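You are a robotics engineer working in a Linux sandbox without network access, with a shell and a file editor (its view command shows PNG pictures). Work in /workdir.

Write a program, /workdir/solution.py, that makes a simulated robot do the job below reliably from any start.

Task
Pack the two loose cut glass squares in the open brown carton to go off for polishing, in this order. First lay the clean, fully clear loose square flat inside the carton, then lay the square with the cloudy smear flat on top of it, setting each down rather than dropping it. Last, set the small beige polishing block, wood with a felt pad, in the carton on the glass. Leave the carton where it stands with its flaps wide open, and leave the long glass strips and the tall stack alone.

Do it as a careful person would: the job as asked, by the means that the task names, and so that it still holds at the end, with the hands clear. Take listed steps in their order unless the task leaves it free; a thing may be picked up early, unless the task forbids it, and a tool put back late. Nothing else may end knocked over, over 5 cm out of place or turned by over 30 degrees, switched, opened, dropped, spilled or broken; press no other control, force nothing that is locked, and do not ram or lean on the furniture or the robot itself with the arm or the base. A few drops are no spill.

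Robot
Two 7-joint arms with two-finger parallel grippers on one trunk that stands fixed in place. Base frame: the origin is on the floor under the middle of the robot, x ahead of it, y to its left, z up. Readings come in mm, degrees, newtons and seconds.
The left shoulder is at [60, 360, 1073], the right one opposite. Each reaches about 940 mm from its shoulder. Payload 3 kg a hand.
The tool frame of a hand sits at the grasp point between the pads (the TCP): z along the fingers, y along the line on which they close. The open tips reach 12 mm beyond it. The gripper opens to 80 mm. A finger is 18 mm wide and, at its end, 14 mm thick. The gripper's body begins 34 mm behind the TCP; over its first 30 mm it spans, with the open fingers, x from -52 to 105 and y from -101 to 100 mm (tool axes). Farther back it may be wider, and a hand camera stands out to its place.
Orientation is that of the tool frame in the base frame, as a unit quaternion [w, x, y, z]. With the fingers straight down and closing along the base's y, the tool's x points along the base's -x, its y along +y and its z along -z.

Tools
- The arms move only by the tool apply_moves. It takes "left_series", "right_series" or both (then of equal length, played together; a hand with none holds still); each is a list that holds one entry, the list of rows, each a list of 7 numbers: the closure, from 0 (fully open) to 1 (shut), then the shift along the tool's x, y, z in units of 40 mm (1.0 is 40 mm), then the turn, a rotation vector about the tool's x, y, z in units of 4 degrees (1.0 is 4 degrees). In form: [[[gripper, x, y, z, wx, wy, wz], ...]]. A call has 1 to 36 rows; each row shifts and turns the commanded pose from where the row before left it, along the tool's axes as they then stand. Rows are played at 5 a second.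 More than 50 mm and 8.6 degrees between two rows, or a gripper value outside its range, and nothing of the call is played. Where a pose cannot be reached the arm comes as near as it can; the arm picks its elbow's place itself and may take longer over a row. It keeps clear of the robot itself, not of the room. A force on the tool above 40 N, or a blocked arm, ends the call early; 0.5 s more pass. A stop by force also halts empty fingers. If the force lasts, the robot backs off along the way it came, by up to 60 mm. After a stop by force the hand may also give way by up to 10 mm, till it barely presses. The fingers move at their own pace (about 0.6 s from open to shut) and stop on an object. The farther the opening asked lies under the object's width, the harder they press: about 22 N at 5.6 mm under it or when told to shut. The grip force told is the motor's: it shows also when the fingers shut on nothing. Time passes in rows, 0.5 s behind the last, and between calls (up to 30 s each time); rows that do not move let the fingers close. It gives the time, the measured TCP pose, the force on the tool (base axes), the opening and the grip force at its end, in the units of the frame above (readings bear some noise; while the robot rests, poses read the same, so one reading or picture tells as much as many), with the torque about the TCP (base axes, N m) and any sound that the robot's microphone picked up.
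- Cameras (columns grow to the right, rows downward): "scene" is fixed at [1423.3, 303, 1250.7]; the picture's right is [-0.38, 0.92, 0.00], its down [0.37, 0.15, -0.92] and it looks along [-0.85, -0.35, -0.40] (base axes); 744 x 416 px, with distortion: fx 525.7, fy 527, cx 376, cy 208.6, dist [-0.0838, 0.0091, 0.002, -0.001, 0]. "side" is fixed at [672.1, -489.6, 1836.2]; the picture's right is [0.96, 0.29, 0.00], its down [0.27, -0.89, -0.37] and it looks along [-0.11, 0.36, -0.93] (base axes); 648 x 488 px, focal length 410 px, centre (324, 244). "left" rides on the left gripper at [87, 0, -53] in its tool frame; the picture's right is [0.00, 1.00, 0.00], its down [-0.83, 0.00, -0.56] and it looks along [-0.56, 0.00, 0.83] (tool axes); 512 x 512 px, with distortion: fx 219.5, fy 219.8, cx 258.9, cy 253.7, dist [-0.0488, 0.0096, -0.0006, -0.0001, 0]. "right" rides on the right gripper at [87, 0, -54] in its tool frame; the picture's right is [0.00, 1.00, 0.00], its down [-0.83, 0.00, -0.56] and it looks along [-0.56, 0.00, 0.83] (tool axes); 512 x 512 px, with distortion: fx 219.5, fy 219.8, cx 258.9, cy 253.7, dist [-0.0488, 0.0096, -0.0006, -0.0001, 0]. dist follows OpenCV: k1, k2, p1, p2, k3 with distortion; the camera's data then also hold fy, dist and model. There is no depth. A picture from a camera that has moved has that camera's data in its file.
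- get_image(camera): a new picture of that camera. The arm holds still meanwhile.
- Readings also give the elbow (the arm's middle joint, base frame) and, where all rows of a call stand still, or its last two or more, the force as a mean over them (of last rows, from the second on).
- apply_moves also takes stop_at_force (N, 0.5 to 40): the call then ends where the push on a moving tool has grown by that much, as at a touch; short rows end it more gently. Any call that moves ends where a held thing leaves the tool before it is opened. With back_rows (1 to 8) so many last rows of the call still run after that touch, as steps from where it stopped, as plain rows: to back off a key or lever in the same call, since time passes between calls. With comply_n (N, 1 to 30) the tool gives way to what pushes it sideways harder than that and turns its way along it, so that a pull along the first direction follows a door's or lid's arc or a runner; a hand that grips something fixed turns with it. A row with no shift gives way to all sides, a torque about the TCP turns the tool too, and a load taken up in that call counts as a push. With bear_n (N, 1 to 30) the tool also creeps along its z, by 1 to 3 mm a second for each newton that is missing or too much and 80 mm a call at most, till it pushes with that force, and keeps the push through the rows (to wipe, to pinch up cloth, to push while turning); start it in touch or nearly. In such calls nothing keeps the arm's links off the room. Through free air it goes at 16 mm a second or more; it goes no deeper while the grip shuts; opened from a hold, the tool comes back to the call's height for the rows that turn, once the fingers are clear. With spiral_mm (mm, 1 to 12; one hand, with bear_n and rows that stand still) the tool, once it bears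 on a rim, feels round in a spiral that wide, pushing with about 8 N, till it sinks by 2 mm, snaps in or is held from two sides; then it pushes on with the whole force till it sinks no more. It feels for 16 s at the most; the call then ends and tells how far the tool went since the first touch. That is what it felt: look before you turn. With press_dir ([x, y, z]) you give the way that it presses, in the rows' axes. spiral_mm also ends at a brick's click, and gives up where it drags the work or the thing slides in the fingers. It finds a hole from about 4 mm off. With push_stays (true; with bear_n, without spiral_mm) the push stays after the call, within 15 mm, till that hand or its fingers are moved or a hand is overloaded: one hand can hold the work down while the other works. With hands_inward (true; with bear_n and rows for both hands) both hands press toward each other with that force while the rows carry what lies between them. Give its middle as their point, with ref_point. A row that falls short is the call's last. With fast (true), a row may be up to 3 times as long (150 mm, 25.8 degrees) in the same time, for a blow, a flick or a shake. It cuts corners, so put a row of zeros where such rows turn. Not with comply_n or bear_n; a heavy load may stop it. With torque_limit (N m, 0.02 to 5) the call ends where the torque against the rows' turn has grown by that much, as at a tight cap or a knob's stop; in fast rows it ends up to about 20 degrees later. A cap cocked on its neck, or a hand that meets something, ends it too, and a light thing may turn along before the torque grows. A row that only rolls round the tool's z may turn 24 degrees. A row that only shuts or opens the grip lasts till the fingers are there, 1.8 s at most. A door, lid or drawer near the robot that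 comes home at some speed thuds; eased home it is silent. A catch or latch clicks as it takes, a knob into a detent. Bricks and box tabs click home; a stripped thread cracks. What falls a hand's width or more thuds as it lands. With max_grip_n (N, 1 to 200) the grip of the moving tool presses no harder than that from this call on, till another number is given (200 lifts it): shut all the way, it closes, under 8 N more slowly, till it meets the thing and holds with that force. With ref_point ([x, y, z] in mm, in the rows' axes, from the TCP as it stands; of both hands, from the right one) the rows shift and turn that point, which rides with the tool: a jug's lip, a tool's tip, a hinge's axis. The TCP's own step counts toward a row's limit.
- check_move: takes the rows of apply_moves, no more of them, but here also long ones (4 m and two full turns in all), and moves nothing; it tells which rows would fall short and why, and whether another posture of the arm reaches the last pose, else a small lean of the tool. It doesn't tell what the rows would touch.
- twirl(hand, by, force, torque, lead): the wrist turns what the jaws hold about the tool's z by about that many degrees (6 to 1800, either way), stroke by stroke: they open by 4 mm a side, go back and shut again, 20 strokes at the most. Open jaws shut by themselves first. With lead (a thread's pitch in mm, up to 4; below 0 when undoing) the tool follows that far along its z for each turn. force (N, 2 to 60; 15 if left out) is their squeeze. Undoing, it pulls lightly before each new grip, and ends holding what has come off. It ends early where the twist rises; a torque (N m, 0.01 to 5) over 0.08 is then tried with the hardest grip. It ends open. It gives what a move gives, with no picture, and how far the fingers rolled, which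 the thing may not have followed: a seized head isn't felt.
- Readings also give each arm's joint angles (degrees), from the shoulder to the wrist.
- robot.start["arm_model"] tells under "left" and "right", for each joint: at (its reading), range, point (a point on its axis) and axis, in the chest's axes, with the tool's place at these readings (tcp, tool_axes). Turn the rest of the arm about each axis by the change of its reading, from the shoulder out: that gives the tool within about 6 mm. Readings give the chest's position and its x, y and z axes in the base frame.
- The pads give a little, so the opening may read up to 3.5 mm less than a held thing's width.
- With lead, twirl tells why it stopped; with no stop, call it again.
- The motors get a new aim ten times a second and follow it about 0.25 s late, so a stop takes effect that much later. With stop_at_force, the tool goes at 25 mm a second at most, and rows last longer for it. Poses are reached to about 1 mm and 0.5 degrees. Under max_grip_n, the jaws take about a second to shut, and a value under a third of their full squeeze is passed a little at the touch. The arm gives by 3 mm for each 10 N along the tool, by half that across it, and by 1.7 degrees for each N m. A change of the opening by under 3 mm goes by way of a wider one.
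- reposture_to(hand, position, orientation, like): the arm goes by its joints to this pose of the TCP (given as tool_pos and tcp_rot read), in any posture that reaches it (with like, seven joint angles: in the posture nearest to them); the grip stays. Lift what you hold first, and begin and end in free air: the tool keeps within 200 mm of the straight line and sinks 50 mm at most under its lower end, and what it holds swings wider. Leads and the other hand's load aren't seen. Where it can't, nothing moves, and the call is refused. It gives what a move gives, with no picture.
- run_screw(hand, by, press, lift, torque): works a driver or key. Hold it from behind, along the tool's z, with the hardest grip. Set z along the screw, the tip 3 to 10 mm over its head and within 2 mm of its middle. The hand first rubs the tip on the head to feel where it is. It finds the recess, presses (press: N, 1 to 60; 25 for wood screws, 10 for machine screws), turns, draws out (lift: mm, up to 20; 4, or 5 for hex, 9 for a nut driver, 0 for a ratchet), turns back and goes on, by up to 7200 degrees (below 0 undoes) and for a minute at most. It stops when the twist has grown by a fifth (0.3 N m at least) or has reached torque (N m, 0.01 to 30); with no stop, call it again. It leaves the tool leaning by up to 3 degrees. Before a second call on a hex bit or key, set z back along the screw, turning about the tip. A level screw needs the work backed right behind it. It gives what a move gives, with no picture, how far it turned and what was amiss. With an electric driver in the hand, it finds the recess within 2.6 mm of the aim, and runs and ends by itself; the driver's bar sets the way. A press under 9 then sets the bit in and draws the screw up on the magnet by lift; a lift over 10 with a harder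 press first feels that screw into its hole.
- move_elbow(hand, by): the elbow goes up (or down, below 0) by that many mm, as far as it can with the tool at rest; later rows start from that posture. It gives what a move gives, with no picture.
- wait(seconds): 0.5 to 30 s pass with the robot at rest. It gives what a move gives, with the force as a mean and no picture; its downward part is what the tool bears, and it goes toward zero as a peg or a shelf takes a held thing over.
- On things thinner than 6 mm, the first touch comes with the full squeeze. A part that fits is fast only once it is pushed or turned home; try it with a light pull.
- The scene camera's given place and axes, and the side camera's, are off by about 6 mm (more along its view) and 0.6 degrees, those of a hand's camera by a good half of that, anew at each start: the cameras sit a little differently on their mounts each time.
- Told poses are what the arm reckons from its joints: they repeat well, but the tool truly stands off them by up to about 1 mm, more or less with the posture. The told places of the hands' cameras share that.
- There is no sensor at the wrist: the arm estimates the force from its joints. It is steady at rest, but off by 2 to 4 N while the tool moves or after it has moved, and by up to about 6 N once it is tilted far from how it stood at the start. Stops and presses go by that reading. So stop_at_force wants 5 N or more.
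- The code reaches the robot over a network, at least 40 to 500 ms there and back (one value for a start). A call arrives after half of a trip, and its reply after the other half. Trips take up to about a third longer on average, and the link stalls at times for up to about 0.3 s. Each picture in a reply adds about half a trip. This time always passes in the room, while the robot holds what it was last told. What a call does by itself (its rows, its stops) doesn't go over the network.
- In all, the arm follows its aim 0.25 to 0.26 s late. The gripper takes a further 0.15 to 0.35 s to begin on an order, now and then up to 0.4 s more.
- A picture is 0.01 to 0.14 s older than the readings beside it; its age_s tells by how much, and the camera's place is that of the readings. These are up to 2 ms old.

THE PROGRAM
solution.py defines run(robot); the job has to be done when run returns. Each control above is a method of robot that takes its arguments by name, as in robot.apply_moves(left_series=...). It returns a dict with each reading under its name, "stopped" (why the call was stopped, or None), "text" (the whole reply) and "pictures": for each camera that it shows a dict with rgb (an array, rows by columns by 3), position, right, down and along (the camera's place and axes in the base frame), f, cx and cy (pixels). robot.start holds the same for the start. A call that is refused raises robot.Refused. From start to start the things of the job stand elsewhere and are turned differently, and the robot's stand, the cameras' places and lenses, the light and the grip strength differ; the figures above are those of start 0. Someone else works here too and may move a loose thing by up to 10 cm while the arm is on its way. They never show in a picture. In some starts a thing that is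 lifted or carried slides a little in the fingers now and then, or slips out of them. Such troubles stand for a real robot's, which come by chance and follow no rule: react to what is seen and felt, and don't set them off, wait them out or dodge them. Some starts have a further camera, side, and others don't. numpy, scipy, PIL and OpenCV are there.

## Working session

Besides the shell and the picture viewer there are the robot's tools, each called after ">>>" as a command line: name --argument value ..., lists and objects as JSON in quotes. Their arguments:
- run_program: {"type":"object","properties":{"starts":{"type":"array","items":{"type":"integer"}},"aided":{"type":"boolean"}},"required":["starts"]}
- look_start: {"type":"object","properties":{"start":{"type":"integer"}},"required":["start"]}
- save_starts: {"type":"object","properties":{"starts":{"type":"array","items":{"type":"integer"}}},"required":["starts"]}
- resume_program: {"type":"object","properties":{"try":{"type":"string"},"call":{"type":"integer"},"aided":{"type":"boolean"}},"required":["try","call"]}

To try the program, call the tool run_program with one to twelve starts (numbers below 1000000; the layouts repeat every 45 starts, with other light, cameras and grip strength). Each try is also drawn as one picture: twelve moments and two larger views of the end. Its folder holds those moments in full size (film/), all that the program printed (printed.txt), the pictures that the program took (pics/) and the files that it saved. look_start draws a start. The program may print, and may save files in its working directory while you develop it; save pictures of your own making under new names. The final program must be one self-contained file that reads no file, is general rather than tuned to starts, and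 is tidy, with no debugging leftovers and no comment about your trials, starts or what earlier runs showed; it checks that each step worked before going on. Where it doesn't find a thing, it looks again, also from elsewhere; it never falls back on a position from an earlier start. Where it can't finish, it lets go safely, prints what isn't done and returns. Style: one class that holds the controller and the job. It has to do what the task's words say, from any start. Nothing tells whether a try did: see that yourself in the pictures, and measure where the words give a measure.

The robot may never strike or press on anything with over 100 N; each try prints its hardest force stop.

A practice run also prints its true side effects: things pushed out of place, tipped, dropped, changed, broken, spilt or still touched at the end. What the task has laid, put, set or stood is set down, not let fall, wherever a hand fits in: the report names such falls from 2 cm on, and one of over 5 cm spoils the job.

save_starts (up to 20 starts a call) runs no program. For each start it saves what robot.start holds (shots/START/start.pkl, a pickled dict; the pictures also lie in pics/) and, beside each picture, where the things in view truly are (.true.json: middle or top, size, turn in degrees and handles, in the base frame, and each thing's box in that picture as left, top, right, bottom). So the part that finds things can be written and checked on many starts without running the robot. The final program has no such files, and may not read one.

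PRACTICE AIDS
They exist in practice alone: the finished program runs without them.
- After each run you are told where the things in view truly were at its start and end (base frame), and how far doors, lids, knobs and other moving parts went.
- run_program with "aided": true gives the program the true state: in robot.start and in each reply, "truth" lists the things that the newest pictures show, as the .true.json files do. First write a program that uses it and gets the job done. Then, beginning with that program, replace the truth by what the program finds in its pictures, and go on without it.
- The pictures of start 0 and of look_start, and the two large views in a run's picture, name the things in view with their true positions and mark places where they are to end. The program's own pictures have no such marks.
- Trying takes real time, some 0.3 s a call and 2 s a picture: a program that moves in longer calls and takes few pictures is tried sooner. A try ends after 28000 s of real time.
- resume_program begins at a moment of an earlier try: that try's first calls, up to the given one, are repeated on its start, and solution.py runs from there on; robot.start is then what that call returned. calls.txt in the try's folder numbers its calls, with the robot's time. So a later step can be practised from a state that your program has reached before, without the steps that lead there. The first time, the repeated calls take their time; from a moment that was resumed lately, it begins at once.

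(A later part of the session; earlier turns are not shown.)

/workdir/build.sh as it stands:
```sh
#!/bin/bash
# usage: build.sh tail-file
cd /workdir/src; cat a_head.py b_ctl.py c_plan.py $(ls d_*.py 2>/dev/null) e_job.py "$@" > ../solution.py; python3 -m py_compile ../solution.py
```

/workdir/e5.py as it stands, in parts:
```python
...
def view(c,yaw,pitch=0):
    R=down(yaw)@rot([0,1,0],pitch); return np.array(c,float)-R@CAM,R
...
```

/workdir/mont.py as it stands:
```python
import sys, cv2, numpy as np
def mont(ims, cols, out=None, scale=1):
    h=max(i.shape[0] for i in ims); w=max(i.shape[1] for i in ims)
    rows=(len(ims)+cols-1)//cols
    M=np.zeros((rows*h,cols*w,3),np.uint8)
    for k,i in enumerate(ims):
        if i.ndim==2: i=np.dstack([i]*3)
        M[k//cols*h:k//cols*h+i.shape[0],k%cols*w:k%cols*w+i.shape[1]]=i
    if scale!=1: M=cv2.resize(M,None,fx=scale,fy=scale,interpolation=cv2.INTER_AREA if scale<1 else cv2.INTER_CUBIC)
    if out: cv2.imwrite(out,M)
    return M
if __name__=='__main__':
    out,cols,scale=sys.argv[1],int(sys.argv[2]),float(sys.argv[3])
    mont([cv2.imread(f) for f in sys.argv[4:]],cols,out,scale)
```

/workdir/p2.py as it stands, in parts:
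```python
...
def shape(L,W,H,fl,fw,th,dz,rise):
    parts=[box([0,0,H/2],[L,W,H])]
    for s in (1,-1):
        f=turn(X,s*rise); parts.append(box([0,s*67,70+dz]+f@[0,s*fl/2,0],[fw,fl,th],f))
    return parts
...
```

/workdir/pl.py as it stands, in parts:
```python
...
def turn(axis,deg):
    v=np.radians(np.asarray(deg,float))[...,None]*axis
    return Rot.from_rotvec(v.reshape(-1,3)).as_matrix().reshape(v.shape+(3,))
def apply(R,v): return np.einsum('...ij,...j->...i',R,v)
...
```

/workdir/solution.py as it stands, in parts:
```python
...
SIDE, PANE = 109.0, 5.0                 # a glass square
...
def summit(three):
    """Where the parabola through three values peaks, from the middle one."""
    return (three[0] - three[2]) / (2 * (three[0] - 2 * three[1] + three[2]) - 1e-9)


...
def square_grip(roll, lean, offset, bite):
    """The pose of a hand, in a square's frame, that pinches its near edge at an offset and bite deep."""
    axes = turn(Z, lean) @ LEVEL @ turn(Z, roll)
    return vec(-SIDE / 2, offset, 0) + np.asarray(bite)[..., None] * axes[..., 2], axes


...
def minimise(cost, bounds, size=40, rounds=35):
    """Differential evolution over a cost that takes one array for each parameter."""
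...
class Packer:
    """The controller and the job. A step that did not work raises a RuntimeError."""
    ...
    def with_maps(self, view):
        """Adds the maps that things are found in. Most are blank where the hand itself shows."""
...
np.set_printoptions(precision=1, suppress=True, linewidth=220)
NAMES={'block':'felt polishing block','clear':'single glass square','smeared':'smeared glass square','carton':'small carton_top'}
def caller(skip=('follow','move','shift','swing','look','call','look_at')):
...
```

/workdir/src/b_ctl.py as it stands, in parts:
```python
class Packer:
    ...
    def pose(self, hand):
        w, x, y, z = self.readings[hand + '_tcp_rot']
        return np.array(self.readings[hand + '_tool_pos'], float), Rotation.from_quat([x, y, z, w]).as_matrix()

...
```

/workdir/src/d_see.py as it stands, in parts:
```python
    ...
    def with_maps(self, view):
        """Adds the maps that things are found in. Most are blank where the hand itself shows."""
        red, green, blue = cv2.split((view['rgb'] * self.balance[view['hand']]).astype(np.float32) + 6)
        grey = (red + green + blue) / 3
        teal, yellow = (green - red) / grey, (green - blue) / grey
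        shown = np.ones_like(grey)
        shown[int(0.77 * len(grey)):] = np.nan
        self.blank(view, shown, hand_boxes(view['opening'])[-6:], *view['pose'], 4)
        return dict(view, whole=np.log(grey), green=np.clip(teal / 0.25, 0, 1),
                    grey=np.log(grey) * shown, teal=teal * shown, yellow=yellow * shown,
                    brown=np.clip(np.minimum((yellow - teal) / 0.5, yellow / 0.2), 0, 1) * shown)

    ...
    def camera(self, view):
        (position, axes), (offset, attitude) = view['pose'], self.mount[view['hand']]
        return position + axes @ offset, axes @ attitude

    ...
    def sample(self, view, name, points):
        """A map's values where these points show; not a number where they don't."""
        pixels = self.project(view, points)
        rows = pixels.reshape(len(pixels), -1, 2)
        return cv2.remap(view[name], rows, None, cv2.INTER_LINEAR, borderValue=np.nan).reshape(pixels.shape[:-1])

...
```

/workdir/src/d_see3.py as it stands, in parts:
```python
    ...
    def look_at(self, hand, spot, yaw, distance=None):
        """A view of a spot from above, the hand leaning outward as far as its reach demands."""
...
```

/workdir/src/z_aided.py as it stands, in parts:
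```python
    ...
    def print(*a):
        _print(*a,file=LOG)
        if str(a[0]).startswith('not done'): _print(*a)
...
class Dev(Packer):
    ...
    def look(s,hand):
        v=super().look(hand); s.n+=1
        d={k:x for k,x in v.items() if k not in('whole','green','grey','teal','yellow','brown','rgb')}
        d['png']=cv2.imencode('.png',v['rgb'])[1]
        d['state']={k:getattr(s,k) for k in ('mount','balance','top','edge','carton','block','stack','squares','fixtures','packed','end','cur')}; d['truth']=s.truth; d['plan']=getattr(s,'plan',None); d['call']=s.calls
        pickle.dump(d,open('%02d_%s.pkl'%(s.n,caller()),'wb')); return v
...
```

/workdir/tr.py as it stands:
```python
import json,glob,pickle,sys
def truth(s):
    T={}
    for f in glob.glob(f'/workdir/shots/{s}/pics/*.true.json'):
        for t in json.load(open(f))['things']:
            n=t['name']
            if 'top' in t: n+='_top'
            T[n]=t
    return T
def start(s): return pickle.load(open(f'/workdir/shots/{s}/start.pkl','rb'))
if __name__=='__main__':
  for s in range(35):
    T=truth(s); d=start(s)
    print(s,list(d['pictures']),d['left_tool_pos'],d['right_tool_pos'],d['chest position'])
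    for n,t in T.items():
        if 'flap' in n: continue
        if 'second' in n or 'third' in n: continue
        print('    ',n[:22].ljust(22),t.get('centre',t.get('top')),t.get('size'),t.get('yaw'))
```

```bash
cd /workdir; cut -c1-170 runs/017_start45/log.txt; echo; cut -c1-170 runs/017_start77/log.txt; echo; cut -c1-170 runs/017_start47/log.txt; tail -12 runs/017_start71/log.txt | cut -c1-200
```

```text
   fit carton find_carton 0.17 [-0.4 -0.4 -0.1] # 6
   fit block find_block 0.33 [ 0.8 -1.1  0.5] # 6
survey top 799.6 edge 500 carton [-0.4 -0.4 -0.1] block [ 0.8 -1.1  0.5] [array([ 0.2, -1.1, -0.4]), array([ 0.4, -0.5, -0.3])] 5
   fit carton follow_carton 0.38 [ 0.4 -0.6  0.2] # 9
plan 29.1 [36.2  0.   0.5  1.2 12.9 61.6 61.4 27.2 45.6  0. ]
square clear [ 614.2 -262.5   53.8] err [ 0.2 -0.5 -0.2] expected [ 614.2 -263.1   53.6] # 10
   touch z 817.2
   there [ 1.2  3.7  7.1 14. ] [ 0.7 -1.   0.3] # 11
   SHORT slide right [ 591.6 -200.8  866.8] [ 589.3 -200.9  862. ] [11.9, 19.6, 4.7, 126.9, -2.9, 33.6, 18.4]
square clear [ 590.  -221.2   67.2] err [ 1.  -1.2  0.2] expected [ 580.  -200.1   79.5] # 12
   touch z 817.4
   there [ 1.8  3.6  8.  14.9] [ 1.3 -0.9  0. ] # 13
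   STOP slide stopped in row 5 (right hand): the force on the tool passed its limit at 40 N (the reading
not done: the right arm was stopped in row 5 (right hand): the force on the tool passed its limit at 40 N (the readings are from after the stop); the commanded pose is no
end t 65.7 calls 37

   fit carton find_carton 0.27 [ 0.3 -0.3  0.1] # 6
   fit block find_block 0.07 [ 1.4 -1.4  1.2] # 6
   fit block find_block 0.07 [ 1.5 -1.9  2.1] # 9
   fit block find_block 0.02 [-2.1  2.5 -6.9] # 12
not done: the block was not found
end t 37.3 calls 24

   fit carton find_carton 0.26 [ 0.6 -0.7  0.1] # 6
   fit block find_block 0.26 [ 1.1 -0.9  0.8] # 6
survey top 799.4 edge 500 carton [ 0.6 -0.7  0.1] block [ 1.1 -0.9  0.8] [array([ 0.4, -0. , -0.3]), array([ 1. , -0.6,  0.4])] 6
   fit carton follow_carton 0.39 [-0.3 -0.2 -0.4] # 9
plan 27.7 [-47.4   0.    0.6  -0.3  14.   67.8  63.9  26.2  44.7   0. ]
square clear [ 790.1 -115.3   57.8] err [ 0.1 -0.3 -0.2] expected [ 790.4 -115.    57.7] # 10
   touch z 817.5
   there [ 1.8  2.   8.9 14.6] [-0.3 -1.4 -0.2] # 11
   SHORT slide right [ 592.5 -188.6  867.3] [ 590.7 -189.6  860.7] [16.7, 20.3, 1.1, 126.0, -0.7, 33.5, 18.0]
square clear [ 585.1 -187.4   78.6] err [ 1.1 -0.4 -0.4] expected [ 580.  -188.4   79.4] # 12
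   touch z 817.2
   there [ 1.2  2.4  9.5 14.9] [ 0.5 -1.4 -0.3] # 13
   SHORT slide right [ 532.1 -187.   867.1] [ 528.6 -187.8  861.3] [17.9, 12.9, 2.2, 137.7, -0.4, 29.4, 20.3]
square clear [ 522.5 -187.1   78.8] err [ 1.5 -0.1 -0.2] expected [ 518.3 -187.4   78.6] # 14
   touch z 817.3
   there [ 1.4  1.9  9.6 14.9] [ 0.9 -1.6 -0.3] # 15
   SHORT slide right [ 532.3 -187.1  867.3] [ 529.  -187.2  860.7] [17.6, 13.1, 2.5, 137.6, -1.2, 29.4, 21.1]
square clear [ 521.4 -187.4   78.9] err [ 1.4 -0.4 -0.1] expected [ 518.3 -187.1   78.8] # 16
pack_   t 108 inhand [ 0.3  0.  39.2] yaw -101.0 tilt 0 [818.0, 824.0] carton [0.3 0.2 0.4] op 4.8 st 528
pack_   t 109 inhand [ 0.4 -0.2 39.7] yaw -101.0 tilt 22 [825.0, 871.0] carton [0.3 0.2 0.4] op 4.8 st 521
grip true [ 0.7 -1.1 14.8] # 17
pack_   t 114 inhand [ 0.4 -0.6 39.7] yaw -137.0 tilt 56 [913.0, 1006.0] carton [0.3 0.2 0.4] op 4.8 st 436
   fit carton follow_carton 0.15 [-1.  -0.7 -0.3] # 18
grip true [ 0.2 -1.3 14.4] # 18
plan 27.7 [-47.3   0.    0.2  -1.3  14.4  67.9  63.8  26.2  46.1   0. ]
stand   t 116 inhand [ 0.4 -0.3 39.2] yaw -138.0 tilt 56 [883.0, 977.0] carton [1.  0.7 0.3] op 4.8 st 431
stand   t 118 inhand [ 0.3  0.4 39.5] yaw -137.0 tilt 67 [835.0, 938.0] carton [1.  0.7 0.3] op 4.8 st 479
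grip true [-0.6  0.3 14.1] # 19
stand   t 121 inhand [-0.  -0.4 39.7] yaw -137.0 tilt 68 [808.0, 914.0] carton [1.  0.7 0.3] op 4.8 st 487
stand T t 124 inhand [ 0.2 -0.5 39.8] yaw -137.0 tilt 68 [804.0, 909.0] carton [1.  0.7 0.3] op 4.8 st 492
lower   t 125 inhand [ -0.2 -10.   41.4] yaw -137.0 tilt 56 [804.0, 897.0] carton [1.  0.7 0.3] op 46.6 st 493
lower   t 130 inhand [ 2.  12.4 51. ] yaw -137.0 tilt 25 [804.0, 855.0] carton [1.  0.7 0.3] op 46.8 st 450
lower   t 133 inhand [ 2.3 -2.6 79. ] yaw -137.0 tilt 0 [804.0, 809.0] carton [ 1.  -0.3  0.3] op 46.6 st 447
lower   t 135 inhand [  3.2 -31.9 222.1] yaw -137.0 tilt 0 [804.0, 809.0] carton [ 1.  -0.3  0.3] op 46.6 st 432
   fit carton follow_carton 0.39 [ 0.6  0.4 -0.3] # 20
   fit carton follow_carton 0.35 [ 0.6  0.9 -0.2] # 21
   fit carton follow_carton 0.39 [ 0.6  0.6 -0.3] # 22
plan 26.2 [-47.3   0.    0.3  -0.5  14.   68.6  64.   24.6  45.2   0. ]
square smeared [ 670.9 -339.4   76.4] err [ 0.9 -0.4  0.4] expected [ 671.  -339.6   76.4] # 23
   touch z 817.4
   there [ 1.1  4.3  7.9 14. ] [ 0.5 -1.1  0. ] # 24
   SHORT slide right [ 592.  -270.7  867.4] [ 589.6 -270.5  860.5] [14.7, 17.8, -5.0, 130.1, 3.4, 32.1, 7.2]
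square smeared [ 581.8 -271.6   80.2] err [ 0.8 -0.6  0.2] expected [ 580.  -270.    79.7] # 25
   touch z 817.2
   there [ 1.3  4.3  7.3 12.5] [ 0.7 -0.3  1.1] # 26
   SHORT slide right [ 530.2 -271.5  867.3] [ 528.7 -271.9  861.5] [15.7, 10.2, -4.8, 142.1, 1.8, 27.7, 9.5]
square smeared [ 519.9 -271.1   79.8] err [ 1.9 -0.1  0.8] expected [ 518.7 -271.6   80.2] # 27
pack_   t 200 inhand [-0.2 -0.1 38.8] yaw -11.0 tilt 0 [819.0, 825.0] carton [-0.6 -0.6  0.3] op 4.8 st 599
pack_   t 202 inhand [-0.5 -0.6 38.9] yaw -10.0 tilt 22 [824.0, 870.0] carton [-0.6 -0.6  0.3] op 4.8 st 590
grip true [ 0.4  0.2 16. ] # 28
pack_   t 208 inhand [-0.4 -0.4 38.8] yaw -48.0 tilt 56 [919.0, 1013.0] carton [-0.6 -0.6  0.3] op 4.8 st 438
   fit carton follow_carton 0.16 [-0.4  1.3 -0.4] # 29
grip true [ 2.2 -1.  15.3] # 29
plan 26.1 [-47.4   0.    2.2  -1.   15.3  68.2  64.   24.6  45.    0. ]
stand   t 210 inhand [-0.4 -0.1 39. ] yaw -45.0 tilt 56 [888.0, 984.0] carton [ 0.4 -1.3  0.4] op 4.8 st 431
stand   t 212 inhand [-0.2 -0.6 39.4] yaw -43.0 tilt 68 [836.0, 943.0] carton [ 0.4 -1.3  0.4] op 4.8 st 478
grip true [-9.2  9.8 15.7] # 30
stand T t 215 inhand [ 0.4  0.1 39. ] yaw -71.0 tilt 68 [809.0, 927.0] carton [ 0.4 -1.3  0.4] op 4.8 st 509
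lower   t 217 inhand [ 1.4 -8.8 48.3] yaw -52.0 tilt 57 [809.0, 903.0] carton [ 0.4 -1.3  0.4] op 44.8 st 509
lower   t 222 inhand [-4.9 14.2 52.2] yaw -47.0 tilt 24 [809.0, 857.0] carton [ 1.4 -1.3  0.4] op 44.9 st 474
lower   t 224 inhand [-2.1  1.6 78.7] yaw -47.0 tilt 0 [809.0, 814.0] carton [ 1.4 -1.3  0.4] op 44.8 st 472
lower   t 227 inhand [  8.2 -30.3 220.6] yaw -47.0 tilt 0 [809.0, 814.0] carton [ 1.4 -1.3  0.4] op 44.8 st 471
   fit carton follow_carton 0.38 [-0.   0.6 -0.4] # 31
   fit carton follow_carton 0.35 [ 0.3  1.  -0.1] # 32
setting 1.8 None [  9.6   3.6   3.6   5.1  -9.6 270.7  -0.   -0.    0.3  -0.3]
pack_   t 244 inhand [  1.7   3.9 206.2] yaw -79.0 tilt 0 [800.0, 830.0] carton [-0.3 -1.   0.1] op 79.8 st 686
   fit block find_block 0.43 [ 1.5 -0.5  0.2] # 33
setting 4.1 [860.5 366.5 -78.8] [ 6.7  3.5  3.7  8.1 12.1 90.8 -0.   0.  -0.4 -0.4]
pack_   t 260 inhand [ -0.6   0.7 111.4] yaw -79.0 tilt 0 [800.0, 830.0] carton [-0.3 -1.   0.1] op 79.8 st 711
pack_   t 261 inhand [ 2.9  1.8 41.3] yaw -79.0 tilt 0 [800.0, 830.0] carton [-0.3 -1.   0.1] op 79.8 st 709
   fit block is_there 0.32 [-0.4  2.4  0.2] # 34
pack_   t 263 inhand [ 5.   1.4 10.8] yaw -79.0 tilt 0 [800.0, 830.0] carton [-0.3 -1.   0.1] op 79.8 st 710
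pack_   t 266 inhand [ 5.3  0.4 10.9] yaw -79.0 tilt 0 [800.0, 830.0] carton [-0.3 -1.   0.1] op 54.5 st 710
pack_   t 268 inhand [ 4.9  0.3 11.3] yaw -79.0 tilt 0 [900.0, 930.0] carton [-0.3 -1.   0.1] op 54.5 st 711
pack_   t 272 inhand [ 5.3  0.1 10.4] yaw -137.0 tilt 0 [914.0, 945.0] carton [-0.3 -1.   0.1] op 54.5 st 556
pack_   t 277 inhand [ 6.   0.1 10.5] yaw -137.0 tilt 0 [820.0, 850.0] carton [-0.3 -1.   0.1] op 54.5 st 550
pack_   t 279 inhand [ 5.1  0.4 10.8] yaw -137.0 tilt 0 [814.0, 844.0] carton [-0.3 -1.   0.1] op 54.5 st 549
pack_   t 281 inhand [ 5.2  0.4 10.9] yaw -137.0 tilt 0 [814.0, 844.0] carton [-0.3 -1.   0.1] op 64.3 st 549
pack_   t 283 inhand [-1.   0.7 88.8] yaw -137.0 tilt 0 [814.0, 844.0] carton [-0.3 -1.   0.1] op 64.3 st 551
   fit carton follow_carton 0.39 [-0.7  0.4 -0.3] # 38
   fit carton follow_carton 0.37 [ 0.2  0.9 -0.1] # 39
end t 293.5 calls 138
stand   t 112 inhand [10.9  0.8 48. ] yaw 160.0 tilt 55 [884.0, 978.0] carton [ 1.6 -1.2  0.2] op 4.8 st 700
stand   t 115 inhand [11.1  0.4 48.2] yaw 160.0 tilt 68 [833.0, 936.0] carton [ 1.6 -1.2  0.2] op 4.8 st 710
grip true [-16.2  27.1  10.8] # 17
stand   t 117 inhand [11.3 -0.  48.8] yaw 162.0 tilt 68 [810.0, 914.0] carton [ 1.6 -1.2  0.2] op 4.8 st 718
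stand   t 120 inhand [11.1  0.4 48.3] yaw 162.0 tilt 68 [804.0, 907.0] carton [ 1.6 -0.2  0.2] op 4.8 st 719
lower   t 122 inhand [11.6  9.9 48.3] yaw 161.0 tilt 56 [804.0, 897.0] carton [ 1.6 -0.2  0.2] op 45.5 st 719
lower   t 126 inhand [10.6 -8.2 60.4] yaw 161.0 tilt 31 [804.0, 865.0] carton [ 1.6 -0.2  0.2] op 45.5 st 708
lower   t 128 inhand [ 5.6 11.9 90.3] yaw 161.0 tilt 0 [804.0, 809.0] carton [ 1.6 -0.2  0.2] op 45.5 st 705
lower   t 131 inhand [-13.1  41.5 231.1] yaw 161.0 tilt 0 [804.0, 809.0] carton [ 1.6 -0.2  0.2] op 45.5 st 686
   SHORT look_into_carton left [ 872.3  262.  1012.9] [ 642.9  217.  1005.7] [33.9, 24.8, -23.9, 94.1, 9.2, 80.9, -69.9]
not done: the left hand fell short of [ 872.  262. 1013.]
end t 138.1 calls 61
```

```bash
cd /workdir; tail -4 runs/017_start71/calls.txt | cut -c1-400; tail -4 runs/017_start45/calls.txt | cut -c1-400; ls runs/017_start47 runs/017_start71 | tr '\n' ' '
cat > dv.py <<'EOF'
from solution import *
import pickle,glob,time,os,copy
from tr import start
from mont import mont
np.set_printoptions(precision=2,suppress=True,linewidth=200)
class Rb: start=start(0)
NAMES={'block':'felt polishing block','clear':'single glass square','smeared':'smeared glass square','carton':'small carton_top'}
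def load(f):
    d=pickle.load(open(f,'rb')); P=Packer(Rb)
    for k,x in d['state'].items(): setattr(P,k,x)
    d['rgb']=cv2.imdecode(d['png'],-1); return P,P.with_maps(d)
def files(run,pat='*'): return sorted(glob.glob(f'/workdir/runs/{run}/*_{pat}.pkl'))
def num(run,n): return glob.glob(f'/workdir/runs/{run}/{n:02d}_*.pkl')[0]
def tspot(v,n):
    t=v['truth'][NAMES[n]]; return np.array([*t.get('centre',t.get('top'))[:2],t['yaw']])
def bgr(v,tag=None):
    im=v['rgb'][...,::-1].copy()
    if tag: cv2.putText(im,str(tag),(5,im.shape[0]-10),0,0.7,(0,255,255),2)
    return im
EOF
python3 -c "
from dv import *
mont([bgr(load(num('017_start47',n))[1],n) for n in (11,14,17,18,19,20,29,31,34,35,37,38)],4,'v/a.png',0.8)"
```

```text
58 128.3 s apply_moves
59 131.3 s apply_moves
60 135.5 s apply_moves
61 138.1 s apply_moves
34 61.3 s get_image
35 62.8 s apply_moves
36 64.3 s apply_moves
37 65.7 s apply_moves
runs/017_start47: 01_overlook.pkl 02_overlook.pkl 03_overlook.pkl 04_overlook.pkl 05_overlook.pkl 06_overlook.pkl 07_find_squares.pkl 08_find_squares.pkl 09_look_into_carton.pkl 10_find_square.pkl 11_slide.pkl 12_find_square.pkl 13_slide.pkl 14_find_square.pkl 15_slide.pkl 16_find_square.pkl 17_pack_square.pkl 18_stand_square.pkl 19_stand_square.pkl 20_look_into_carton.pkl 21_look_into_carton.pkl 22_look_into_carton.pkl 23_find_square.pkl 24_slide.pkl 25_find_square.pkl 26_slide.pkl 27_find_square.pkl 28_pack_square.pkl 29_stand_square.pkl 30_stand_square.pkl 31_look_into_carton.pkl 32_look_into_carton.pkl 33_pack_block.pkl 34_pack_block.pkl 35_pack_block.pkl 36_pack_block.pkl 37_pack_block.pkl 38_look_into_carton.pkl 39_look_into_carton.pkl calls.txt film film.png log.txt pics printed.txt solution.py  runs/017_start71: 01_overlook.pkl 02_overlook.pkl 03_overlook.pkl 04_overlook.pkl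 05_overlook.pkl 06_overlook.pkl 07_find_squares.pkl 08_find_squares.pkl 09_look_into_carton.pkl 10_find_square.pkl 11_slide.pkl 12_find_square.pkl 13_slide.pkl 14_find_square.pkl 15_pack_square.pkl 16_stand_square.pkl 17_stand_square.pkl calls.txt film film.png log.txt pics printed.txt solution.py 
```

View /workdir/v/a.png

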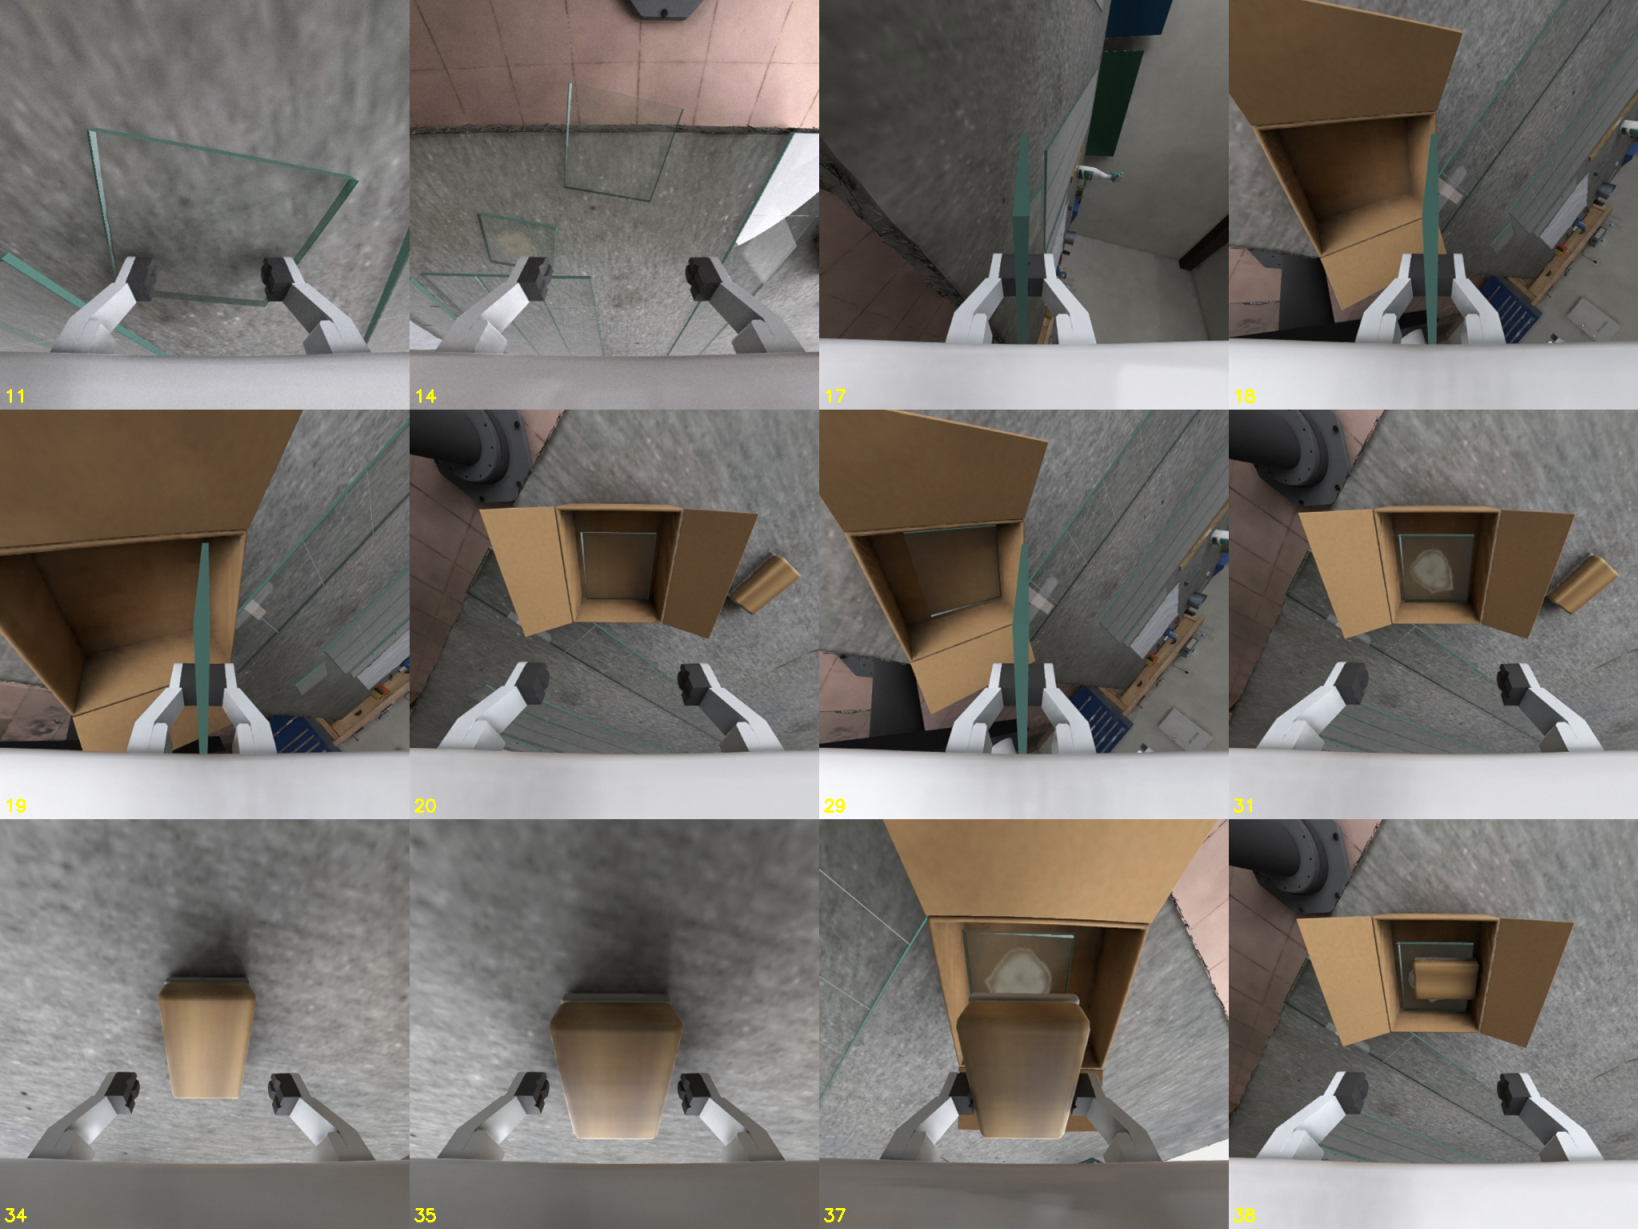

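```bash
cd /workdir; cat >> src/d_see2.py <<'EOF'

    def measure_grip(self, view, plan):
        """The lean, offset and bite of the pinched square. It shows edge on, as a band that is wider where it is nearer."""
        position, axes = view['pose']
        eye = self.mount['left'][0] * [1, 0, 1]
        rays = apply(turn(Y, np.arange(-64, 14, 0.25)), Z)
        across = np.arange(-0.09, 0.09, 0.002)
        points = self.camera(view)[0] + 100 * (rays[:, None] + across[:, None] * Y) @ axes.T
        slopes = ndimage.gaussian_filter(np.nan_to_num(self.sample(view, 'band', points)), (2, 1.5), (0, 1))
        sides = np.clip([slopes.argmax(1), slopes.argmin(1)], 1, len(across) - 2)
        rows = np.arange(len(rays))
        first, second = (side + summit([slopes[rows, side + k] for k in (-1, 0, 1)]) for side in sides)
        shows = self.sample(view, 'green', points)[rows, sides.sum(0) // 2] > 0.5
        widths = np.where(shows & (second > first), 0.002 * (second - first), 0)

        def cost(*grip):
            offset, attitude = square_grip(plan['roll'], *grip)
            origin, directions = (offset + attitude @ eye)[:, None, :2], (rays @ np.swapaxes(attitude, 1, 2))[..., :2] + 1e-9
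            enter = ((-np.sign(directions) * SIDE / 2 - origin) / directions).max(-1)
            leave = ((np.sign(directions) * SIDE / 2 - origin) / directions).min(-1)
            expected = np.where(enter < leave, PANE / np.maximum(enter, 10), 0)
            return np.minimum(np.abs(expected - widths), np.where(expected * widths > 0, 0.006, 0.02)).mean(-1)

        planned = np.array([plan['lean'], plan['offset'], plan['bite']])
        misfit, grip = minimise(cost, np.column_stack([planned - [25, 20, 25], planned + [25, 20, 10]]), 30, 40)
        self.dbg=(misfit,widths,cost)
        return grip
EOF
sed -i "s/return dict(view, whole=np.log(grey), green=np.clip(teal \/ 0.25, 0, 1),/return dict(view, whole=np.log(grey), green=np.clip(teal \/ 0.25, 0, 1), band=green - red,/" src/d_see.py
sed -i "s/('whole','green',/('whole','band','green',/" src/z_aided.py
./build.sh z_none.py
cat > g1.py <<'EOF'
from dv import *
import sys
rows=[]
for run in sys.argv[1:]:
  for f in sorted(files(run,'pack_square')+files(run,'stand_square')+files(run,'carry_square')):
    P,v=load(f); pl=v['plan']; t=time.time(); g=P.measure_grip(v,pl); t=time.time()-t
    o,A=square_grip(pl['roll'],*g); p,R=v['pose']; c=(np.array(v['truth'][NAMES[P.cur]]['centre'])-p)@R
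    print(f.split('/')[-2][4:],f.split('/')[-1][:6],g.round(1),'plan',np.array([pl['lean'],pl['offset'],pl['bite']]).round(1),'centre err',(-o@A-c)[[0,2]].round(1),'misfit %.4f %.2fs'%(P.dbg[0],t))
    w=P.dbg[1]; im=np.zeros((120,len(w),3),np.uint8)
    for i,x in enumerate(w): im[int(np.clip(119-x*1200,0,119)),i]=255
    rows.append(im)
mont(rows,4,'v/a.png')
EOF
python3 g1.py 017_start47 017_start71
```

```text
start47 17_pac [ 0.5 -0.7 15.7] plan [ 0.6 -0.3 14. ] centre err [-0.3 -0.9] misfit 0.0007 0.05s
start47 18_sta [ 0.6 -0.4 15.9] plan [ 0.6 -0.3 14. ] centre err [-1.3 -1.5] misfit 0.0006 0.05s
start47 19_sta [ 0.1 -0.6 15.6] plan [ 0.2 -1.3 14.4] centre err [ 0.3 -1.5] misfit 0.0006 0.04s
start47 28_pac [ 0.7 -0.3 16.1] plan [ 0.3 -0.5 14. ] centre err [ 0.2 -0.1] misfit 0.0004 0.04s
start47 29_sta [ 0.9 -0.2 16.4] plan [ 0.3 -0.5 14. ] centre err [ 0.4 -1.1] misfit 0.0007 0.04s
start47 30_sta [ 0.4 -0.6 16.1] plan [ 2.2 -1.  15.3] centre err [ 1.2 -1.2] misfit 0.0007 0.04s
start71 15_pac [-21.4  48.4  12. ] plan [-17.6  28.4  11. ] centre err [13.9  7.8] misfit 0.0034 0.05s
start71 16_sta [-22.8  29.4  14.9] plan [-17.6  28.4  11. ] centre err [-5.7 -2.2] misfit 0.0008 0.05s
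start71 17_sta [-24.   30.5  15.6] plan [-18.1  30.1  12.2] centre err [-5.1 -2.4] misfit 0.0009 0.05s
```

View /workdir/v/a.png

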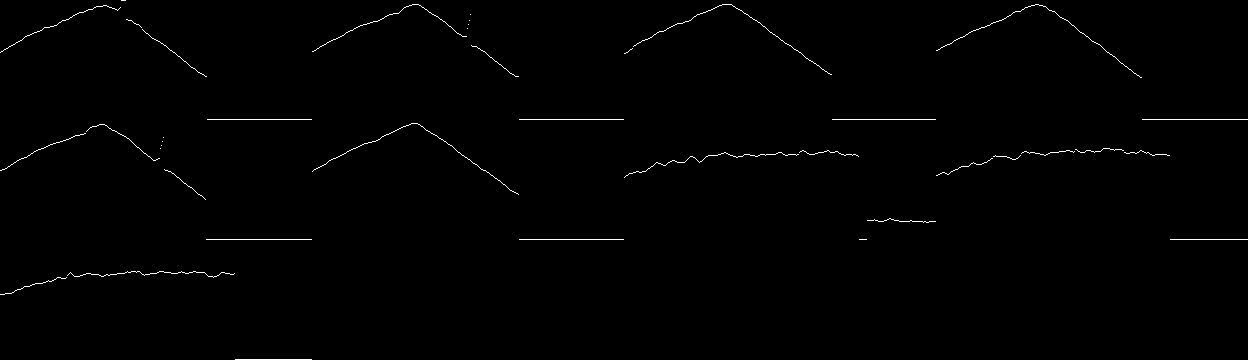

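```bash
cd /workdir; python3 -c "
from dv import *
mont([bgr(load(num('017_start71',n))[1],n) for n in (15,16,17)],3,'v/a.png',1)
P,v=load(num('017_start71',17)); print(P.mount, v['plan'])
g=P.measure_grip(v,v['plan']); w=P.dbg[1]; ph=np.arange(-64,14,0.25)
for tg in ([-17,28,11],g):
    o,A=square_grip(180,*tg); eye=o+A@(P.mount['left'][0]*[1,0,1]); d=apply(turn(Y,ph),Z)@A.T
    r=(-SIDE/2-eye[0])/d[:,0]; print(eye,(w*r)[:230:15])
"
```

```text
{'right': (array([ 78.02,  -2.48, -47.79]), array([[ 0.  , -0.83, -0.56],
       [ 1.  ,  0.01, -0.  ],
       [ 0.01, -0.56,  0.83]])), 'left': (array([ 84.4 ,  -3.44, -53.27]), array([[ 0.  , -0.83, -0.56],
       [ 1.  ,  0.  ,  0.  ],
       [-0.  , -0.56,  0.83]]))} {'yaw': np.float64(70.76902127790682), 'roll': 180, 'lean': np.float64(-18.129851873845574), 'offset': np.float64(30.10938641803948), 'bite': np.float64(12.158528077675392), 'steep': np.float64(67.45694649962604), 'slope': np.float64(64.0), 'last': np.float64(32.06588455547454), 'opening': np.float64(45.738968915585005), 'short': np.float64(0.0)}
[-119.6   -40.35    0.  ] [5.14 5.08 5.14 5.14 5.19 5.07 5.08 4.86 4.87 4.86 4.68 4.71 4.72 4.73 4.49 4.72]
[-123.31  -31.21    0.  ] [4.84 4.85 4.97 5.02 5.13 5.07 5.12 4.94 5.   5.03 4.89 4.95 5.   5.06 4.83 5.13]
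```

View /workdir/v/a.png

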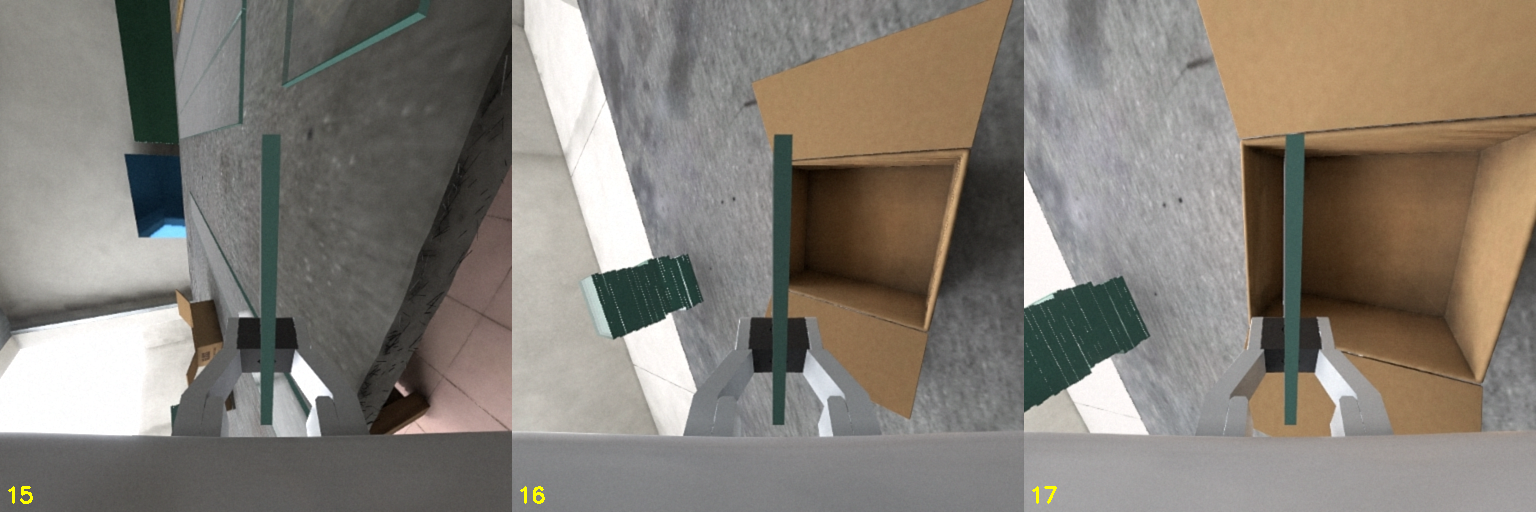

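```bash
cd /workdir; cat > g2.py <<'EOF'
from dv import *
ph=np.arange(-64,14,0.25)
for run,n,tg in (('017_start71',15,[-17,28,11]),('017_start71',16,[-17,28,11]),('017_start71',17,[-17,28,11]),('017_start47',17,[0.5,-0.5,15]),('017_start47',19,[0.5,-0.5,15])):
  for gam in (1,1.6,2.2):
    P,v=load(num(run,n)); im=(v['rgb']*P.balance['left']/255).astype(np.float32)**gam; v['band']=im[...,1]-im[...,0]
    g=P.measure_grip(v,v['plan']); w=P.dbg[1]
    o,A=square_grip(v['plan']['roll'],*tg); eye=o+A@(P.mount['left'][0]*[1,0,1]); d=apply(turn(Y,ph),Z)@A.T
    r=((-np.sign(d)*SIDE/2-eye)/(d+1e-9))[:,:2].max(-1); print(n,gam,g.round(1),np.median((w*r)[:200].reshape(-1,20),1))
EOF
python3 g2.py
```

```text
15 1 [-21.4  48.4  12. ] [5.03 5.13 5.03 4.95 5.   4.76 4.7  4.67 4.59 4.67]
15 1.6 [-19.2  48.4  12.7] [5.07 5.03 5.08 5.39 5.21 5.05 4.95 4.87 4.96 4.83]
15 2.2 [-16.2  48.4  10.9] [5.08 5.   5.05 5.69 5.38 5.2  5.1  5.04 5.09 4.93]
16 1 [-22.8  29.4  14.9] [5.06 5.14 5.06 5.14 5.1  4.92 4.92 4.8  4.85 4.68]
16 1.6 [-21.1  25.8  17.1] [5.02 5.06 5.04 5.39 5.44 5.33 5.26 5.09 5.05 5.04]
16 2.2 [-22.7  26.2  21. ] [5.   5.01 5.04 5.52 5.57 5.46 5.37 5.22 5.15 5.14]
17 1 [-24.   30.5  15.6] [5.07 5.16 5.14 5.13 5.07 4.84 4.86 4.7  4.69 4.7 ]
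17 1.6 [-22.   29.3  14.3] [4.99 5.03 5.05 5.17 5.14 4.97 4.95 4.77 4.73 4.77]
17 2.2 [-21.9  29.4  15. ] [4.97 4.97 5.   5.21 5.18 5.06 4.99 4.83 4.75 4.83]
17 1 [ 0.5 -0.7 15.7] [5.2  5.21 5.09 5.08 5.04 4.98 5.04 4.95 5.05 5.04]
17 1.6 [ 0.2 -0.4 16.2] [5.12 5.18 5.07 5.21 5.17 5.   5.04 4.96 5.07 5.04]
17 2.2 [ 0.1 -0.3 16.7] [5.07 5.17 5.05 5.38 5.31 4.99 5.05 4.96 5.1  5.06]
19 1 [ 0.1 -0.6 15.6] [5.21 5.21 5.16 5.09 5.09 5.02 5.05 5.03 5.11 5.28]
19 1.6 [ 0.3 -0.4 15.7] [5.11 5.09 5.07 5.17 5.09 5.   5.04 4.99 4.98 4.97]
19 2.2 [ 0.2 -0.2 15.3] [5.06 5.02 5.   5.24 5.08 4.98 5.05 4.96 4.86 4.82]
```

```bash
cd /workdir; cat > src/z_t2.py <<'EOF'

import pickle
np.set_printoptions(precision=1, suppress=True, linewidth=220)
class T(Packer):
    def call(s,c,**a):
        r=super().call(c,**a)
        if c=='apply_moves': print(len(a['left_series'][0]),r['text'][:700].replace('\n',' | '))
        return r
def run(robot):
    robot.start.setdefault('chest position',[0,0,1073.])
    P=T(robot); d=pickle.load(open('/workdir/runs/017_start71/17_stand_square.pkl','rb'))
    for k,x in d['state'].items(): setattr(P,k,x)
    P.opening['left']=45
    print(P.pose('left'),P.readings['left_joint angles'],P.end,P.carton)
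    P.look_at('left',P.carton,P.carton[2]+P.end)
EOF
./build.sh z_t2.py
```

```text
(no output)
```

>>> resume_program --try "017_start71" --call 59

```text
start 71: the program crashed; ended at 138 s after 2 calls; force stops 0; side effects: none; picture: runs/018_start71/film.png
truly, at the start (base frame, mm): single glass square middle [787.0, -167.0, 802.0], turned 117.0 degrees; small carton top [946.0, 251.0, 804.0], turned -109.0 degrees; smeared glass square middle [587.0, -360.0, 802.0], turned 92.0 degrees; felt polishing block middle [788.0, 291.0, 815.0], turned 128.0 degrees; first square of the left glass strip middle [806.0, -338.0, 802.0], turned -90.0 degrees; carton front flap middle [855.0, 283.0, 886.0], turned to 150.0 degrees (shut 0.0, open 150.0); first square of the single glass strip middle [552.0, 3.0, 802.0], turned -91.0 degrees; second square of the single glass strip middle [661.0, 1.0, 802.0], turned -91.0 degrees; first square of the middle glass strip middle [806.0, -448.0, 802.0], turned -90.0 degrees; third square of the single glass strip middle [770.0, -1.0, 802.0], turned -91.0 degrees; second square of the left glass strip middle [915.0, -338.0, 802.0], turned -90.0 degrees; first square of the right glass strip middle [807.0, -558.0, 802.0], turned -90.0 degrees
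truly, at the end (base frame, mm): single glass square middle [950.0, 266.0, 806.0], turned 161.0 degrees; small carton top [946.0, 252.0, 804.0], turned -109.0 degrees; smeared glass square middle [587.0, -360.0, 802.0], turned 92.0 degrees; felt polishing block middle [788.0, 291.0, 815.0], turned 128.0 degrees; carton front flap middle [855.0, 284.0, 886.0], turned to 150.0 degrees (shut 0.0, open 150.0); second square of the single glass strip middle [661.0, 1.0, 802.0], turned -91.0 degrees; first square of the single glass strip middle [552.0, 3.0, 802.0], turned -91.0 degrees; third square of the single glass strip middle [770.0, -1.0, 802.0], turned -91.0 degrees; small carton middle [946.0, 252.0, 835.0], turned -109.0 degrees; fourth square of the single glass strip middle [879.0, -2.0, 802.0], turned -91.0 degrees; carton back flap middle [1037.0, 221.0, 886.0], turned to 150.0 degrees (shut 0.0, open 150.0); first square of the middle glass strip middle [806.0, -448.0, 802.0], turned -90.0 degrees; first square of the right glass strip middle [807.0, -558.0, 802.0], turned -90.0 degrees; first square of the left glass strip middle [806.0, -338.0, 802.0], turned -90.0 degrees
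truly, parts that move: carton front flap turns from 0 (shut) to 150 (open) degrees: 150 at the start, 150 to 150 on the way, 150 at the end; carton back flap turns from 0 (shut) to 150 (open) degrees: 150 at the start, 150 to 150 on the way, 150 at the end
.9,  0.3],
       [ 0.3, -0.4, -0.9]])) [24.9, 48.6, -19.9, 61.8, -10.3, 51.9, -184.0] 0.0 [944.4 252.2  70.8]
36 t: 135.4 | left_tool_pos: [752.6, 256.9, 1049.9] | left_tcp_rot: [-0.208, 0.8, 0.561, -0.049] | left_contact_force: [0.2, 0.3, -1.6] | left_ft_torque: [0.17, -0.04, 0.17] | left_opening: 45.5 | left_gripper_force: 0.0 | left_joint angles: [20.6, 60.7, -28.0, 27.8, 9.5, 114.4, -105.7] | left_elbow: [365.1, 286.9, 1164.0] | left hand out of reach, approached as far as the arm can: row 17 (row 17: the arm is stretched; short by 1.0 mm and 6.0 degrees) | right_tool_pos: [499.7, -449.2, 1094.1] | right_tcp_rot: [0.0, 0.002, 1.0, -0.001] | right_contact_force: [-0.1, 0.0, 0.3] | right_ft_torque: [0.06, 0.06, -0.09] | right_opening: 80.1 | right_gripper_force: 0.1 | right_joint angles: [5.4, -18.8, -15.6, 134.6, -5.7, 63.6, -6.7]
9 t: 138.0 | left_tool_pos: [643.1, 219.6, 1005.9] | left_tcp_rot: [-0.14, 0.633, 0.759, -0.064] | left_contact_force: [-1.1, 0.5, -1.7] | left_ft_torque: [0.21, -0.15, 0.06] | left_opening: 79.4 | left_gripper_force: 0.1 | left_joint angles: [34.0, 24.9, -24.1, 93.9, 8.5, 81.1, -71.9] | left_elbow: [246.2, 274.9, 1327.9] | right_tool_pos: [499.5, -449.5, 1094.0] | right_tcp_rot: [0.0, 0.002, 1.0, -0.001] | right_contact_force: [1.1, 0.0, -0.2] | right_ft_torque: [0.0, 0.17, -0.11] | right_opening: 80.1 | right_gripper_force: 0.1 | right_joint angles: [5.4, -18.8, -15.6, 134.6, -5.7, 63.7, -6.7] | right_elbow: [34.9, -385.0, 1398.1] | left joints allow a turn about the tool's z of: [140.0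, -220.0] | chest position: [-0.1, -0.1, 
Traceback (most recent call last):
  File "solution.py", line 1064, in run
    P.look_at('left',P.carton,P.carton[2]+P.end)
    ~~~~~~~~~^^^^^^^^^^^^^^^^^^^^^^^^^^^^^^^^^^^
  File "solution.py", line 793, in look_at
    self.swing(hand, position[index], axes[index], 80)
    ~~~~~~~~~~^^^^^^^^^^^^^^^^^^^^^^^^^^^^^^^^^^^^^^^^
  File "solution.py", line 262, in swing
    self.follow(hand, way + [(position, axes, opening)], spin=8.4, rest=1)
    ~~~~~~~~~~~^^^^^^^^^^^^^^^^^^^^^^^^^^^^^^^^^^^^^^^^^^^^^^^^^^^^^^^^^^^
  File "solution.py", line 222, in follow
    raise RuntimeError(f'the {hand} hand fell short of {position.round()}')
RuntimeError: the left hand fell short of [ 872.  262. 1013.]
```

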